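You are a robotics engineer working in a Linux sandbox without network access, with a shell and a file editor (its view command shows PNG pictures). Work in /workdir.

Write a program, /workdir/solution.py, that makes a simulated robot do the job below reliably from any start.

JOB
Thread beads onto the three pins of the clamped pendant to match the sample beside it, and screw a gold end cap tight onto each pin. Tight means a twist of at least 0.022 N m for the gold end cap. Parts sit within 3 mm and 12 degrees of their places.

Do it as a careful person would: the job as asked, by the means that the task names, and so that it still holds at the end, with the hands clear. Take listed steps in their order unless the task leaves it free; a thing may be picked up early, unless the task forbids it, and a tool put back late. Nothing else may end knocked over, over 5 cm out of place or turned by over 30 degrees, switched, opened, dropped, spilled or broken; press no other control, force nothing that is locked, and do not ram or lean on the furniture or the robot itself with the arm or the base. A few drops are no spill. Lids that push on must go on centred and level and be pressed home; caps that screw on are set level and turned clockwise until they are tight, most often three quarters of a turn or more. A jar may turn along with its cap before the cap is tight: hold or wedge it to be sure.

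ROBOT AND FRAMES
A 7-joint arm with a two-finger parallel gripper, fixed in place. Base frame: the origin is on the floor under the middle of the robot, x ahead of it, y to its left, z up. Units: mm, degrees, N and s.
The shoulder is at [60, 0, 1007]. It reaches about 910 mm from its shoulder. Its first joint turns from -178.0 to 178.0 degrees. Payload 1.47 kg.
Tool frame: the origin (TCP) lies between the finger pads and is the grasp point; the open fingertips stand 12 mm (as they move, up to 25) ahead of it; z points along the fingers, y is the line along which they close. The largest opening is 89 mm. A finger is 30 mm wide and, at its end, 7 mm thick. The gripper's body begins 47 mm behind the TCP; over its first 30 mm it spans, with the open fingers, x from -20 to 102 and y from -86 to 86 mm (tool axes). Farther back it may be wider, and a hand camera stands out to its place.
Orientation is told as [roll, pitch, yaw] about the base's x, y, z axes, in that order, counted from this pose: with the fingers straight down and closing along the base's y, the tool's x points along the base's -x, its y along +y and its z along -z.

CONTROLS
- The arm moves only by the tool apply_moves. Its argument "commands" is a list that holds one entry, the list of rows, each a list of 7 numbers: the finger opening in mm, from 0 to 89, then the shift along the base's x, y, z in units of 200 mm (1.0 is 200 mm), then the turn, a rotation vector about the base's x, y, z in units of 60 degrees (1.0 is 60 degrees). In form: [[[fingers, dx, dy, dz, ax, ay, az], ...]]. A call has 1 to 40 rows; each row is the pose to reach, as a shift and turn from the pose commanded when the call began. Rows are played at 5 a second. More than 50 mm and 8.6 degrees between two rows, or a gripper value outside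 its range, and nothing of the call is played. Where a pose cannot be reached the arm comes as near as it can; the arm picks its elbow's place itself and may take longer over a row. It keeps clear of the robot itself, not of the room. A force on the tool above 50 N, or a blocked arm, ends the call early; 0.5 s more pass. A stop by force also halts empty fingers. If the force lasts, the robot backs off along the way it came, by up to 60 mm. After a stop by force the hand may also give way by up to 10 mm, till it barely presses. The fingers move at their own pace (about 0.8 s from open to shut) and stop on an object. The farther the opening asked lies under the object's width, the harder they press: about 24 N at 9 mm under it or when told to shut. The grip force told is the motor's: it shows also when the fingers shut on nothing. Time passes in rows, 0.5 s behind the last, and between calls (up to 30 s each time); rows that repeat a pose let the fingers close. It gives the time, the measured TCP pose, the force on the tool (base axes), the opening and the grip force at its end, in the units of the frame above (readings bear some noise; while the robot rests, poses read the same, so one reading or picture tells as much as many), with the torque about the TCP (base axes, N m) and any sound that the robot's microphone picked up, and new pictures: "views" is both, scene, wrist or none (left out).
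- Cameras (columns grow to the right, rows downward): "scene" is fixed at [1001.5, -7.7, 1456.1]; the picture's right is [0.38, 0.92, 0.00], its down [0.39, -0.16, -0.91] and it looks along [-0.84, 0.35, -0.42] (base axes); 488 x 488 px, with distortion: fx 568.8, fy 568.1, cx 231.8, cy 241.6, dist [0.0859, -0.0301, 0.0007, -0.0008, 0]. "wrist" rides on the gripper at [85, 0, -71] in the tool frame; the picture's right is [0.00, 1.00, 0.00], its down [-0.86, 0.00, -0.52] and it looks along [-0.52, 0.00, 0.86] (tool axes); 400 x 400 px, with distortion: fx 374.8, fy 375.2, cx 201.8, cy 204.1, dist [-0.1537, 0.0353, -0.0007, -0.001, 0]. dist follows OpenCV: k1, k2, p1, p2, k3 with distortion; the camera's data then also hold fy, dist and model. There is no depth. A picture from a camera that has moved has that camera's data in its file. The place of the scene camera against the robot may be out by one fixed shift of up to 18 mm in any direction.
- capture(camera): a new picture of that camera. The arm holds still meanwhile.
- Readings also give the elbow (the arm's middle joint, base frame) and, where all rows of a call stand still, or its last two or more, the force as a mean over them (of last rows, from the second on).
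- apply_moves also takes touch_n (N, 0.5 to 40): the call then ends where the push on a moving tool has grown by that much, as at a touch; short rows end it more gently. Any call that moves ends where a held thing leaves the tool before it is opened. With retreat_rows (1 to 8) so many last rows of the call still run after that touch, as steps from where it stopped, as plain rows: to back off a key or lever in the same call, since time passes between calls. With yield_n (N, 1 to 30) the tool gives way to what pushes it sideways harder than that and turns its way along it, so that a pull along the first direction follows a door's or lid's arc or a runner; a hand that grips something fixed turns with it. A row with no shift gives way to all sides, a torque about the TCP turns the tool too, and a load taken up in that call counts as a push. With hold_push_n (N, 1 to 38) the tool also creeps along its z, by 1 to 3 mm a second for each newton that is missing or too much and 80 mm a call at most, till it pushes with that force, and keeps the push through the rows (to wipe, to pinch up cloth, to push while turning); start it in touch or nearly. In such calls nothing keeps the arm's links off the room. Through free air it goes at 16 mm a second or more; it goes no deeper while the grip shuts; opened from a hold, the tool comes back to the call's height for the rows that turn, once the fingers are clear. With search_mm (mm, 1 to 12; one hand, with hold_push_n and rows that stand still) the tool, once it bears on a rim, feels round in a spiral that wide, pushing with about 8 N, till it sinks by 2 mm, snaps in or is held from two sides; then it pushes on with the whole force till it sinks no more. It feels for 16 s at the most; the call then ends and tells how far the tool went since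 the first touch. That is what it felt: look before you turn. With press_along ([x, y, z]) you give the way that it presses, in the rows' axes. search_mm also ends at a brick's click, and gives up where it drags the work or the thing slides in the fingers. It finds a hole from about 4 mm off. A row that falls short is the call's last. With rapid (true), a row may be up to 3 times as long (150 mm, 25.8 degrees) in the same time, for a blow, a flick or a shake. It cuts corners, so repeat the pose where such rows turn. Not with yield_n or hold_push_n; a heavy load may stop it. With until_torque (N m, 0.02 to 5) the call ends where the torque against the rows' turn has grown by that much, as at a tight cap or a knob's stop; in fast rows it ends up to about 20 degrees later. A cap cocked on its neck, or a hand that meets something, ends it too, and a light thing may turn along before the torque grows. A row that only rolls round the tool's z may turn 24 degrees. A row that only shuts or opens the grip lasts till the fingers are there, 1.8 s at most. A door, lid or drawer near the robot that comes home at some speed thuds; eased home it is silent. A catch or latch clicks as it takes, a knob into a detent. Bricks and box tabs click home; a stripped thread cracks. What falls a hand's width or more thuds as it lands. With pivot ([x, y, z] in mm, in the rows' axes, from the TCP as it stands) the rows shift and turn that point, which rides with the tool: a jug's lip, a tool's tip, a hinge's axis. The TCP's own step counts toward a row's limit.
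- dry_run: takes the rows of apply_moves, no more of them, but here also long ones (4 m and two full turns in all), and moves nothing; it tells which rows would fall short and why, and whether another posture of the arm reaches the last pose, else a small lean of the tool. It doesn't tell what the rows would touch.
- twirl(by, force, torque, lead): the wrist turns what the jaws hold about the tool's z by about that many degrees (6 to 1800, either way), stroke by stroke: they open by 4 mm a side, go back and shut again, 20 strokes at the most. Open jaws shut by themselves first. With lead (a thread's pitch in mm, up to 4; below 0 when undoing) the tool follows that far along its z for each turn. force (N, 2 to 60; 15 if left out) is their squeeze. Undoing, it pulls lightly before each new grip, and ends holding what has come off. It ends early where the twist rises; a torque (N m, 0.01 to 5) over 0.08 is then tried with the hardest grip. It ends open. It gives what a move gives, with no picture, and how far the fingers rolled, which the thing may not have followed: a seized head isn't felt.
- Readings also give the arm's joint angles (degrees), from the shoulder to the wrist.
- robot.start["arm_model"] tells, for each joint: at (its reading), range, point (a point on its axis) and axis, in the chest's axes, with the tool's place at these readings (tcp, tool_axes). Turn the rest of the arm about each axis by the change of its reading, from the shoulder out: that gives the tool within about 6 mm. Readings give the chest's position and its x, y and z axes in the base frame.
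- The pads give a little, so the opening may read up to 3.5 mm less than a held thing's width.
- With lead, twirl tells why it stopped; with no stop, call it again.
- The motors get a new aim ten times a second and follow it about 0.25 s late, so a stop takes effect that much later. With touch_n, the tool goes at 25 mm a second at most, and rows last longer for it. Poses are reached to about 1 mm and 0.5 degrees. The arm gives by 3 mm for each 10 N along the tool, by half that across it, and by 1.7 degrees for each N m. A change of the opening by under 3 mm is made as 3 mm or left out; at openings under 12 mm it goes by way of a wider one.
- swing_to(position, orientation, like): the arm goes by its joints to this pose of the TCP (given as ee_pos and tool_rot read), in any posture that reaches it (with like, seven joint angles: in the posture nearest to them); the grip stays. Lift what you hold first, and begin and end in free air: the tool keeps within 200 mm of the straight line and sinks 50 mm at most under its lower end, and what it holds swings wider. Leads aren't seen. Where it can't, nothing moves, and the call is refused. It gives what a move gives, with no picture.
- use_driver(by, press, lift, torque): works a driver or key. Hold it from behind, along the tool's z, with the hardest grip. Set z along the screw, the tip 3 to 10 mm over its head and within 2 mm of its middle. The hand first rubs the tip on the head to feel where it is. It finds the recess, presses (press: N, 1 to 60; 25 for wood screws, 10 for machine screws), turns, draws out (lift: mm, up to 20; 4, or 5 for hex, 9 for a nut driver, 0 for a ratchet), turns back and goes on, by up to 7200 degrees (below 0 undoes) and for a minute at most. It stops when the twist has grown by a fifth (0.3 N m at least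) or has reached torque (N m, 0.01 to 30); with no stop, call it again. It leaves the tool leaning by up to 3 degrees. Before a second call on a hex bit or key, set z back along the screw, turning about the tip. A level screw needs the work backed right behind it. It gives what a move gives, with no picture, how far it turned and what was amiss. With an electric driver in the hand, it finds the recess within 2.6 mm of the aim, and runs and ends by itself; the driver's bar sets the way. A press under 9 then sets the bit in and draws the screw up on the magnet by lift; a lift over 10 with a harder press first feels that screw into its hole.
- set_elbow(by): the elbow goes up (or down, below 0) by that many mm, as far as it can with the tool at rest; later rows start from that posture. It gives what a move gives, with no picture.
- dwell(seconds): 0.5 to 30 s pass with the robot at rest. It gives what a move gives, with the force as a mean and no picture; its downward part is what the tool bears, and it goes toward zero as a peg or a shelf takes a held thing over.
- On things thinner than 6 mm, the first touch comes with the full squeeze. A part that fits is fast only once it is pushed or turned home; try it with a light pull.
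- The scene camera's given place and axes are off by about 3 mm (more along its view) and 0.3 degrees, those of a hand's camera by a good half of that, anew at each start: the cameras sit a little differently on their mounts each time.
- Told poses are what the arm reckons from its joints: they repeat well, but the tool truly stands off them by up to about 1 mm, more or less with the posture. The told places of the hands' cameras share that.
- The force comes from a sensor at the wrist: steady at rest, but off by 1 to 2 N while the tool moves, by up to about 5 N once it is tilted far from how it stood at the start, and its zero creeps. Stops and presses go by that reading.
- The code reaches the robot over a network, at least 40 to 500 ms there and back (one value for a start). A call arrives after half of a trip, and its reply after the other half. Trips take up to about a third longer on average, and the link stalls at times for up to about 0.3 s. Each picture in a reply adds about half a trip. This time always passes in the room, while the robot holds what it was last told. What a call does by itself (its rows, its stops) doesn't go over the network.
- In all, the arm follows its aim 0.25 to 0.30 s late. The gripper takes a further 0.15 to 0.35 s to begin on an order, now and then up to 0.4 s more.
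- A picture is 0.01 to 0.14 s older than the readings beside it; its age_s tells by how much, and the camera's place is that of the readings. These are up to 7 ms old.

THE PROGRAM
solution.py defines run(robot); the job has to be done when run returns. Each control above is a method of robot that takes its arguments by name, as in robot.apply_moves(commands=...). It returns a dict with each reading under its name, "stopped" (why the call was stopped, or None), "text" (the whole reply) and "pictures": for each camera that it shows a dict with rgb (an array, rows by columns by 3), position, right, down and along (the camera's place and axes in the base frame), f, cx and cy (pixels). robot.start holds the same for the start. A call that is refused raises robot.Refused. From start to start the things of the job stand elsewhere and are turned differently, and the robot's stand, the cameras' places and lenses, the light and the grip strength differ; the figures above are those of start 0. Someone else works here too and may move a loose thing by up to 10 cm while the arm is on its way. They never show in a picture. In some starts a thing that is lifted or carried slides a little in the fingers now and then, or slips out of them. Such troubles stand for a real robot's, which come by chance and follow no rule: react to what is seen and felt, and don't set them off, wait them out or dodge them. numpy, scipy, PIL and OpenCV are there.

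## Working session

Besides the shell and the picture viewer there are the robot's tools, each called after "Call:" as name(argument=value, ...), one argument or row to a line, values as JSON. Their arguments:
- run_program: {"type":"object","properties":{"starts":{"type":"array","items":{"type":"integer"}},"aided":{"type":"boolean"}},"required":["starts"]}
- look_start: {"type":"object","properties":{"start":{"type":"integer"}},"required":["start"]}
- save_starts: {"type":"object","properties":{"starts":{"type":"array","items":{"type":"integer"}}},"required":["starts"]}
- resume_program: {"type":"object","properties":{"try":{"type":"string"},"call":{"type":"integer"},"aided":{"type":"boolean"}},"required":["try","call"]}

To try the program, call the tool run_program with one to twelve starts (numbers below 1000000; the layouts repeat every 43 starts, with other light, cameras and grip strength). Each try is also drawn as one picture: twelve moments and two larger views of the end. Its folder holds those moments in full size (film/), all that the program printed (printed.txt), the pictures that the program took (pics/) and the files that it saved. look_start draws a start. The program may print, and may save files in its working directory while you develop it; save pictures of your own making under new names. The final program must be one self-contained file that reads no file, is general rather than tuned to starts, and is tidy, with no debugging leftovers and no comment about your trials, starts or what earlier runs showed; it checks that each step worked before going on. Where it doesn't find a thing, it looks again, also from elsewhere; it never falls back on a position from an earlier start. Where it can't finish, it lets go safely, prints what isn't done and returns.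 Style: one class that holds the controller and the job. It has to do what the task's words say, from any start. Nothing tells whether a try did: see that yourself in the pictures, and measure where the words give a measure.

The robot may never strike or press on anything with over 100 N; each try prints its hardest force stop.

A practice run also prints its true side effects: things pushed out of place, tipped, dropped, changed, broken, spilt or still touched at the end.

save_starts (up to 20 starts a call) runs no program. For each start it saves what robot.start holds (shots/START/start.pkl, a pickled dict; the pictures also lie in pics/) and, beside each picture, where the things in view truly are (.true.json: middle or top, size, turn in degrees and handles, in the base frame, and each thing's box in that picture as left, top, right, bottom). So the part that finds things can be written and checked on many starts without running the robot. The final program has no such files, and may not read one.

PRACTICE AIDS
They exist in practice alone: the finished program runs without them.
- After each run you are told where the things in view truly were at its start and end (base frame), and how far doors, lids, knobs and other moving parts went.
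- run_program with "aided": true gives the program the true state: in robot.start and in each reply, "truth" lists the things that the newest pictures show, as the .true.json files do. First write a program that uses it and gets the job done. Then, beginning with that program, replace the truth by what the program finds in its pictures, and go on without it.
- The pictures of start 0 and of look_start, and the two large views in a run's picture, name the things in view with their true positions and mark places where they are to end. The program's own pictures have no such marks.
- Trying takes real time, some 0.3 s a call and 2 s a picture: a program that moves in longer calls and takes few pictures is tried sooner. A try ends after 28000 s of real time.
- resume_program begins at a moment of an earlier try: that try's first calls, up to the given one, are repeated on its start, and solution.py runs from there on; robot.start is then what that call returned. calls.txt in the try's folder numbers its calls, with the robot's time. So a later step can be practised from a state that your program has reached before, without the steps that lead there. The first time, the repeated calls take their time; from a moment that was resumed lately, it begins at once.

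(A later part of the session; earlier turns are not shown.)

```bash
cd /workdir; sed -n 860,1140p solution.py
```

```text
        run = self.project(view, points + 0.1 * tangents) - self.project(view, points)
        x, y = np.moveaxis(run / np.linalg.norm(run, axis=-1, keepdims=True), -1, 0)
        xx, xy, yy = np.moveaxis(self.sample(view, view.edges, points)[0], -1, 0)
        return xx + yy - 3 * (xx * x * x + 2 * xy * x * y + yy * y * y)

    def outline_match(self, shape, guesses, chart):
        """For each guess and ray, how well the picture bears out the guessed outline."""
        radii = np.minimum(self.outline_radii(shape, guesses, chart), RAY_STEPS[-2])
        points = chart.middle + chart.rays * radii[..., None]
        marks = self.edge_match(chart.view, points, np.roll(points, 1, 1) - np.roll(points, -1, 1))
        if chart.rating is None:
            return marks
        part, whole = np.modf(radii / RAY_STEPS[1])
        ray, whole = np.arange(len(chart.rays)), whole.astype(int)
        rating = chart.rating[ray, whole] * (1 - part) + chart.rating[ray, whole + 1] * part
        return 0.5 * marks + 0.7 * rating

    def match(self, shape, guesses, charts):
        """How well each guessed piece explains the pictures; about 1 when it fits."""
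        return np.mean([self.outline_match(shape, guesses, chart).mean(1)
                        + 0.4 * self.bore_match(shape, guesses, chart) for chart in charts], 0)

    def maximise(self, rate, least, most, size=48, rounds=45):
        """Differential evolution within the bounds: the best guess and its rating."""
        flock = self.random.uniform(least, most, (6 * size, len(least)))
        marks = rate(flock)
        kept = np.argsort(-marks)[:size]
        flock, marks = flock[kept], marks[kept]
        for _ in range(rounds):
            leader = flock[np.argsort(-marks)[self.random.integers(size // 5, size=size)]]
            one, other = flock[self.random.integers(size, size=(2, size))]
            pace = self.random.uniform(0.4, 0.9, (size, 1))
            trial = np.clip(flock + pace * (leader - flock + one - other), least, most)
            trial_marks = rate(trial)
            better = trial_marks > marks
            flock[better], marks[better] = trial[better], trial_marks[better]
        return flock[marks.argmax()], marks.max()

    def resting(self, shape, guesses):
        """The same guesses, with the height counted to the middle instead of the lowest point."""
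        return guesses + self.extent(shape, guesses, -UP[None]) * [0, 0, 1, 0, 0, 0]

    def sparkle(self, chart):
        """How much of a piece is small bright flecks, as on polished metal."""
        x, y = np.meshgrid(*[np.linspace(-10, 10, 51)] * 2)
        points = chart.middle + np.dstack([x, y]) @ chart.rays[[0, len(RAY_ANGLES) // 4]]
        light, _ = self.sample(chart.view, chart.view.light, points)
        return np.maximum(light - ndimage.median_filter(light, 5), 0)[np.hypot(x, y) < 7.5].mean()

    def likely_shapes(self, colour, charts):
        """Only caps are gold, and of the pale beads only the ribbed silver one sparkles."""
        if colour == "gold":
            return ["cap"]
        sparkle = np.mean([self.sparkle(chart) for chart in charts]) if colour == "pale" else 0
        return PLAIN_SHAPES * int(sparkle < 0.012) + ["ribbed"] * int(sparkle > 0.008)

    def fit_shapes(self, spot, views):
        """Fits every shape, in each way that it can rest, to a spot in near views; best first."""
        charts = [self.outline_map(view, spot.place, spot.colour) for view in views]

        def rate(guesses):
            off_level = np.abs(np.abs(guesses[:, 2] - self.bench - BOARD / 2) - BOARD / 2)
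            return self.match(shape, self.resting(shape, guesses), charts) - 0.03 * off_level ** 2

        fits = []
        for shape in self.likely_shapes(spot.colour, charts):
            spin = 360 / SHAPES[shape][0] if SHAPES[shape][0] else 0
            ranges = [("standing", (0, 0, 0), (BOARD, 0, 0, spin), 0.0),
                      ("leaning", (0, 21, 0), (0, 360, 40, spin), 0.08)]
            ranges += [("lying", (bearing - 10, 90, 0), (BOARD, bearing + 100, 90, 0), 0.03)
                       for bearing in range(0, 360 if shape == "cap" else 180, 90)]
            if shape == "round":
                # A round bead can also rest aslant, on the shoulder of its bulge.
                ranges += [("aslant", (bearing - 10, 42, 0), (BOARD, bearing + 190, 50, 0), 0.08)
                           for bearing in (0, 180)]
            for stance, least, (step, *most), doubt in ranges:
                guess, mark = self.maximise(rate, [*(spot.place[:2] - 5), self.bench - 1.5, *least],
                                            [*(spot.place[:2] + 5), self.bench + step + 1.5, *most])
                fits.append(SimpleNamespace(
                    shape=shape, stance=stance, spot=spot, views=views, mark=mark - doubt,
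                    ground=guess[2], guess=self.resting(shape, guess[None])[0]))
        return sorted(fits, key=lambda fit: -fit.mark)

    def refit(self, piece, view, middle, slack):
        """Fits a known piece near a pose, within a slack for each number of its guess."""
        chart = self.outline_map(view, middle[:3], piece.spot.colour)
        return self.maximise(lambda g: self.match(piece.shape, g, [chart]),
                             middle - slack, middle + slack, 32, 25)

    def glares(self, view, spot):
        """Whether a pale piece is lost in a reflection of the lamp."""
        rgb, _ = self.sample(view, view.rgb, self.level_grid(spot.place, 14, 1, spot.place[2]))
        return spot.colour == "pale" and np.mean(rgb.max(2) > 250) > 0.2

    def inspect(self, spot):
        """Looks closely at a spot until it is clear what lies there and how; None if nothing."""
        taken, views, best = [], [], None
        for _ in range(4):
            fresh = self.close_views(spot.place, taken)
            taken += fresh
            fresh = [view for view in fresh if not self.glares(view, spot)]
            again = [s.place for view in fresh for s in self.spot_pieces(view)
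                     if s.colour == spot.colour and np.linalg.norm(s.place - spot.place) < 22]
            if again and best is None:
                spot.place = np.median(again + [again[0], spot.place], axis=0)
            views += fresh
            if len(views) < 2 or not fresh:
                continue
            best, *others = self.fit_shapes(spot, views)
            rival = next(fit for fit in others
                         if (fit.shape, fit.stance) != (best.shape, best.stance)
                         or abs(self.wrap(fit.guess[3] - best.guess[3], 180)) > 40)
            if best.mark < 0.35:
                views, best = [], None
                if not again or len(taken) > 2:
                    break
                continue
            spot.place, spot.shape = best.guess[:3], best.shape
            if best.mark > rival.mark + 0.05 or len(views) > 4:
                break
        if best is None:
            self.forget(spot)
            self.blanks.append(spot.place)
        return best

    def forget(self, spot):
        self.spots = [other for other in self.spots if other is not spot]

    def blanks_at(self, spot):
        """How often a close look at this place has shown nothing."""
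        return sum(np.linalg.norm(place[:2] - spot.place[:2]) < 13 for place in self.blanks)

    def find_piece(self, colour, shape):
        """A fresh fit of a piece of this kind; looks over the bench again where none is known."""
        for number in range(5):
            if number == 3:
                self.spots = [spot for spot in self.spots if spot.colour != colour]
            if number:
                self.enter_spots(self.survey(number - 1))
            for _ in range(8):
                spots = [s for s in self.spots if s.colour == colour and s.shape in (None, shape)]
                if not spots:
                    break
                spot = min(spots, key=lambda s: (
                    s.shape is None, self.blanks_at(s), s.strength < SURE_SPOT,
                    np.linalg.norm(s.place - self.pose[:3])))
                piece = self.inspect(spot)
                if piece is not None and piece.shape == shape:
                    return piece
                if piece is None and spot.strength > SURE_SPOT and self.blanks_at(spot) < 3:
                    self.enter_spots(self.look_down([spot.place], self.outward, 330))
        raise RuntimeError(f"no {colour} {shape} piece was found")

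    # ------------------------------------------------------------------ reading a row of beads

    def place_sample(self, views):
        """Sets the sample's place and turn exactly, by its three gold caps."""
        golds = [cv2.GaussianBlur(self.feature(view, "gold"), (0, 0), 1.5) for view in views]
        heights = np.outer([pin.tip[2] - self.bench + 1 for pin in self.pins], UP)
        across, up = (v.ravel() for v in np.meshgrid([-8, -4.5, 0, 4.5, 8], [-4, 0, 3, 10]))
        inside = (np.abs(across) < 6) & (up < 7)

        def places(guesses):
            return (self.model.place + guesses[:, None] * [1, 1, 0] + heights
                    + np.array(PIN_PLACES)[:, None] * self.unit(self.model.turn + guesses[:, 2:]))

        def rate(guesses):
            caps, total = places(guesses), 0
            for view, gold in zip(views, golds):
                right = self.unit(self.bearing(self.model.place - view.place) + 90)
                patch = np.outer(across, right) + np.outer(up, UP)
                tint, _ = self.sample(view, gold, caps[:, :, None] + patch)
                total += tint[..., inside].mean((1, 2)) - tint[..., ~inside].mean((1, 2))
            return total / len(views)

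        guess, _ = self.maximise(rate, [-12, -12, -20], [12, 12, 20])
        tops = []
        for cap in places(guess[None])[0]:
            charts = [self.outline_map(view, cap, "gold") for view in views]
            middle, slack = np.append(cap, [0, 0, 0]), np.array([4, 4, 0, 0, 0, 0])
            tops.append(self.maximise(lambda g: self.match("cap", g, charts),
                                      middle - slack, middle + slack)[0][:2])
        self.model.place[:2], self.model.turn = np.mean(tops, 0), self.bearing(tops[2] - tops[0])

    def near_side(self, view, foot):
        """Points on the side of a threaded bead that faces the camera, given its lower end."""
        toward, right = self.plan_axes(self.bearing(view.place - foot))
        across, up = np.meshgrid(np.linspace(-4, 4, 17), [2.5, 4.0, 5.5])
        return foot + 6.5 * toward + across[..., None] * right + up[..., None] * UP

    def threaded_match(self, shape, guesses, charts):
        """How well the lower outline and the upright edges of a threaded bead show."""
        sides, (radius, half) = SHAPES[shape][0], SHAPES[shape][1][-1]
        total, highest = 0, np.sin(np.arctan((2 * half - 6) / 7))
        for chart in charts:
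            shown = chart.rays[:, 2] / chart.rays[:, 2].max() < highest
            total += self.outline_match(shape, guesses, chart)[:, shown].mean(1)
            if sides:
                spins = guesses[:, 3:4] + guesses[:, 5:6]
                corners = self.unit(spins + (np.arange(sides) + 0.5) * 360 / sides)
                points = (guesses[:, None, None, :3] + (radius + 0.9) * corners[:, :, None]
                          + np.outer([-3, -1, 1, 3], UP))
                edges = self.edge_match(chart.view, points, UP).mean(2) - 0.12
                total += 0.25 * np.sum(edges * (corners @ -chart.sight > 0.55), 1)
        return total / len(charts)

    def read_bead(self, views, foot, turn):
        """The bead whose lower end is at this point, with its lead over the next best shape."""
        patches = [(view, self.near_side(view, foot)) for view in views]
        chroma = np.array([self.sample(view, view.chroma, points)[0] for view, points in patches])
        light = np.array([self.sample(view, view.light, points)[0] for view, points in patches])
        tints = {c: self.tint(chroma, c).mean() for c in COLOURS if c not in ("pale", "gold")}
        colour = max(tints, key=tints.get) if max(tints.values()) > 0.3 else "pale"
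        stripes = np.median(np.abs(np.diff(light, 2, axis=2)))
        if colour == "pale" and stripes > 0.025:
            return SimpleNamespace(colour=colour, shape="ribbed", spin=0, lead=1,
                                   middle=foot + HALF_LENGTH["ribbed"] * UP)
        charts = [self.outline_map(view, foot + 3 * UP) for view in views]
        fits = []
        for shape in PLAIN_SHAPES:
            sides, half = SHAPES[shape][0], HALF_LENGTH[shape]
            middle = np.array([*(foot + half * UP), turn, 0, 90])
            slack = np.array([1.1, 1.1, 1.4, 0, 0, 180 / sides if sides else 0])
            guess, mark = self.maximise(lambda g: self.threaded_match(shape, g, charts),
                                        middle - slack, middle + slack, 32, 25)
            fits.append(SimpleNamespace(colour=colour, shape=shape, spin=guess[5] - 90, mark=mark,
                                        middle=guess[:3]))
        best, *others = sorted(fits, key=lambda fit: -fit.mark)
        best.lead = best.mark - others[0].mark
        return best

    def read_stack(self, views, foot, top, turn):
        """The beads on one pin, from the bottom up."""
        beads = []
        while foot[2] < top - 5:
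            beads.append(self.read_bead(views, foot, turn))
            half = HALF_LENGTH[beads[-1].shape]
            foot = np.append(foot[:2], (foot[2] + half + beads[-1].middle[2]) / 2 + half + 0.1)
        return beads

    def read_sample(self):
        """Notes for each pin the beads that the sample shows; looks again while one is in doubt."""
        views = self.side_views(self.model, (-35, 0, 35))
        for angles in ((25, 10, -20), (-30, -10, 20), (-25, 0, 30)):
            views = self.side_views(self.model, angles, views)
            self.place_sample(views)
            self.enter_clamp(self.clamp)
            self.add_fixture(self.model, SAMPLE_BLOCKS)
            turn = self.outward + 90 + self.wrap(self.model.turn - self.outward - 90, 180)
            for pin, along in zip(self.pins, PIN_PLACES):
                foot = self.model.place + along * self.unit(turn) + (SEAT_HEIGHT + 1.2) * UP
                pin.wanted = self.read_stack(views, foot, pin.tip[2] - 6, turn)
            if min(bead.lead for pin in self.pins for bead in pin.wanted) > 0.05:
                break

    # ------------------------------------------------------------------ picking up and setting down

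    def clutter(self, views, points):
        """How surely something other than bench or board is at each point, from 0 to 1."""
        maps = [self.sample(v, ndimage.maximum_filter(1 - self.feature(v, "plain"), 3), points)
                for v in views]
        return np.min([np.where(seen, values, 1.0) for values, seen in maps], 0)

    def relief(self, points):
        """The height above the bench of the board or the clamp's foot at or close by each point."""
        radii = np.linalg.norm((points - self.clamp.place)[..., :2], axis=-1)
        heights = FOOT * (radii < FOOT_RADIUS + 2)
        for board in self.boards:
            inside = np.abs((points - board.place) @ self.plan_axes(board.turn).T).max(-1)
            heights = np.maximum(heights, BOARD * (inside < BOARD_HALF_WIDTH + 3))
        return heights

    def other_pieces(self, piece):
        """Points on the tops of the other pieces."""
        rim = 8 * self.unit(np.arange(0.0, 360.0, 60.0))
        tops = [np.append(spot.place[:2], self.bench + 14) + rim
                for spot in self.spots if spot is not piece.spot]
        return np.reshape(tops, (-1, 3))

    def fingertips(self, poses, openings):
        """For each pose, points of the patches that the fingertips sweep as they shut."""
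```

```bash
cd /workdir; sed -n 1355,1560p solution.py
```

```text
    def release(self, opening, height):
        if self.grip is not None and not self.holds():
            piece = self.grip.piece
            print(f"A {piece.spot.colour} {piece.shape} piece slipped out of the fingers.")
        self.set_fingers(opening)
        self.grip = None
        self.rise(height)

    # ------------------------------------------------------------------ threading and capping

    def bring(self, colour, shape, pin, heading):
        """Fetches a piece of this kind and takes it upright to just over the pin."""
        place = pin.tip + (HALF_LENGTH[shape] + 5) * UP
        for _ in range(16):
            grip = self.plan_grip(self.find_piece(colour, shape), heading)
            if not self.pick_up(grip):
                continue
            if grip.direct:
                over = self.holding_pose(place, grip.local, heading)
                if self.travel(self.shifted(20 * UP, over)) and self.move(over, stride=25, rest=1):
                    return
                # A piece that left the fingers just over the pin may have fallen onto it.
                if np.linalg.norm(self.pose[:2] - over[:2]) < 10 and not self.holds():
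                    return
            self.put_back()
        raise RuntimeError(f"the {colour} {shape} piece could not be brought to its pin")

    def underside(self):
        """The height of the held piece's lower end."""
        return self.pose[2] - self.grip.local[2] - HALF_LENGTH[self.grip.piece.shape]

    def feel_for_pin(self, pin, depth, step, enough):
        """Lowers the held piece over the pin's tip. While it catches before it is deep enough,
        it is lifted and tried a little to one side. Tells whether it went on at once."""
        over = self.pose
        for tries, (distance, angle) in enumerate(PROBES):
            if tries:
                self.move(self.shifted((over[2] - self.pose[2]) * UP),
                          self.shifted(distance * self.unit(over[3] + angle), over), rest=1)
            self.lower((self.underside() - pin.tip[2] + depth, step), touch=4)
            if not self.holds() or self.underside() < pin.tip[2] - enough:
                break
        return not tries

    def leave_pin(self, pin, opening):
        self.release(opening, pin.tip[2] + 15 - self.lowest(self.pose))

    def feel_stack(self, pin):
        """The height at which two fingertips astride the pin meet what is on it."""
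        self.set_fingers(8)
        self.travel(np.append(pin.tip + (FINGERTIP + 18) * UP, [self.outward + pin.side, 0]))
        self.lower((self.lowest(self.pose) - pin.top, 2.5))
        top = self.lowest(self.pose)
        self.leave_pin(pin, self.opening)
        return top

    def slide_on(self, pin):
        """Takes the held bead down the pin; tells whether it got to its place without a hitch."""
        smooth = self.feel_for_pin(pin, 11, 2, ON_PIN)
        for touch in (5, 10):
            if self.holds() and pin.top + 4 < self.underside() < pin.tip[2] - ON_PIN:
                self.lower((self.underside() - pin.top - 5, 4.5), (9, 2), touch=touch)
        return smooth and self.holds() and abs(self.underside() - pin.top) < 3

    def thread_bead(self, bead, pin):
        """Threads one bead, and makes sure by touch that it rests on what was there before."""
        length = 2 * HALF_LENGTH[bead.shape] + 0.2
        # Only at the tall middle pin is there room for the hand to stand askew to the row.
        room = 45 if pin is self.pins[1] else 5
        heading = self.outward + pin.side + np.clip(bead.spin, -room, room)
        for _ in range(5):
            self.bring(bead.colour, bead.shape, pin, heading)
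            seated = self.holds() and self.slide_on(pin)
            if self.holds() and self.underside() > pin.tip[2] - ON_PIN:
                self.rise(pin.tip[2] + 15 - self.lowest(self.pose))
                if self.holds():
                    self.put_back()
                    continue
            self.leave_pin(pin, max(self.width + 7, 20))
            if seated or self.feel_stack(pin) > pin.top + length / 2:
                pin.top += length
                pin.beads += 1
                return
        raise RuntimeError(f"the {bead.colour} {bead.shape} bead would not go onto its pin")

    def turn(self, angle, step, local=(0.0, 0.0, 0.0), sink=0.0, **options):
        """Rolls the hand about a point given in tool axes; tells how far it went clockwise."""
        start = planned = self.pose * [1, 1, 1, 1, 0]
        centre = start[:3] + self.axes(start) @ local
        parts = np.linspace(0, 1, int(abs(angle) / step) + 2)[1:]
        for chunk in np.array_split(parts, int(abs(angle) / 150) + 1):
            poses = [self.holding_pose(centre - sink * part * UP, local, start[3] + part * angle)
                     for part in chunk]
            self.aim_at(planned)
            planned = poses[-1]
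            if self.send(poses, **options)["stopped"]:
                break
        return start[3] - self.pose[3]

    def start_cap(self, pin):
        """Sets the held cap on the pin and gives it a first turn; tells if it stays at a pull."""
        self.feel_for_pin(pin, 7, 1.3, 2.5)
        if not self.holds() or self.underside() > pin.tip[2] + 2:
            return False
        middle = (pin.tip - self.pose[:3]) @ self.axes(self.pose) * [1, 0, 0]
        turned = self.turn(self.azimuth(self.pose) - STROKE - self.pose[3], 8, middle, sink=1.0,
                           until_torque=2 * CAP_TORQUE)
        if self.reply["stopped"] and self.holds():
            # A cap that binds this early is cocked, and has to come off again.
            self.turn(turned + 15, 8, middle, sink=-1.0)
        seated = self.pose[2]
        self.lower((9, 1.3), along=UP)
        return self.holds() and self.pose[2] < seated + 2.5

    def place_cap(self, pin):
        """Gets a cap onto the pin, ready to be screwed down."""
        for _ in range(4):
            self.bring("gold", "cap", pin, self.outward + 90)
            if self.holds() and self.start_cap(pin):
                self.grip = None
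                return
            if self.holds():
                self.rise(pin.tip[2] + 15 - self.lowest(self.pose))
            if self.holds():
                self.put_back()
                continue
            self.leave_pin(pin, CAP_OPEN)
            if self.feel_stack(pin) > pin.tip[2] + 3:
                self.set_fingers(CAP_OPEN)
                self.lower((self.lowest(self.pose) - pin.tip[2] + 2.5, 3))
                return
        raise RuntimeError("an end cap would not catch on its pin")

    def regrip_cap(self, pin, heading, squeeze):
        """Opens the fingers a little, turns back to this heading and takes the cap again."""
        place = pin.tip + (FINGERTIP - 2.5) * UP
        self.set_fingers(CAP_OPEN, 0)
        if np.linalg.norm(self.pose[:3] - place) > 1.0:
            self.send([[*place, self.pose[3], 0]] * 2)
        self.turn(heading - self.pose[3], 23)
        self.set_fingers(squeeze, 0)

    def tighten_cap(self, pin):
        """Screws the cap down in strokes, until three further grips all meet the same firm stop."""
        azimuth, stops, turned = self.azimuth(pin.tip), 0, 0.0
        for _ in range(30):
            squeeze = CAP_SQUEEZE if turned < 1400 else 0
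            if stops:
                back = 45 if self.pose[3] < azimuth else -45
                self.regrip_cap(pin, self.pose[3] + back, squeeze)
                turned += self.turn(-24, 4, until_torque=CAP_TORQUE)
            else:
                self.regrip_cap(pin, azimuth + STROKE, squeeze)
                turned += self.turn(-2 * STROKE, 20, until_torque=CAP_TORQUE)
            stops = stops + 1 if self.reply["stopped"] else 0
            if stops > 3 or not self.holds():
                break
        pin.capped = stops > 3 and self.holds() and turned > STROKE
        self.leave_pin(pin, CAP_OPEN)
        if not pin.capped:
            raise RuntimeError("an end cap did not come tight")

    # ------------------------------------------------------------------ the job

    def work(self):
        self.find_clamp()
        self.measure_pins()
        self.find_sample()
        self.read_sample()
        # The outer pins come first, while there is most room beside the tall middle one.
        order = [self.pins[k] for k in (0, 2, 1)]
        for pin in order:
            for bead in pin.wanted:
                self.thread_bead(bead, pin)
        for pin in order:
            self.place_cap(pin)
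            self.tighten_cap(pin)

    def let_go(self):
        """Leaves what is held on its pin, or else on the bench, and lifts the hand clear."""
        if any(np.linalg.norm(self.pose[:2] - pin.tip[:2]) < 10
               and self.lowest(self.pose) < pin.tip[2] for pin in self.pins):
            self.release(CAP_OPEN + 4, 60)
        elif self.grip is not None:
            self.put_back()
        self.go_high()

    def run(self):
        """Does the job; where that fails, lets go safely and tells what is left."""
        try:
            self.work()
            print("Done: all beads are threaded and the three end caps are tight.")
        except (RuntimeError, self.robot.Refused) as trouble:
            print(f"Not finished: {trouble}.")
            for number, pin in enumerate(self.pins, 1):
                cap = "tight" if pin.capped else "not done"
                print(f"Pin {number}: {pin.beads} beads on, end cap {cap}.")
        try:
            self.let_go()
        except (RuntimeError, self.robot.Refused) as trouble:
            print(f"The hand could not be cleared: {trouble}.")


def run(robot):
    PendantJob(robot).run()
```

```bash
cd /workdir; cp solution.py dev/final_039.py; rm -rf src_039; cp -r src src_039; md5sum solution.py
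```

```text
edc0ce708fbc19a34f6f39382569a2d5  solution.py
```

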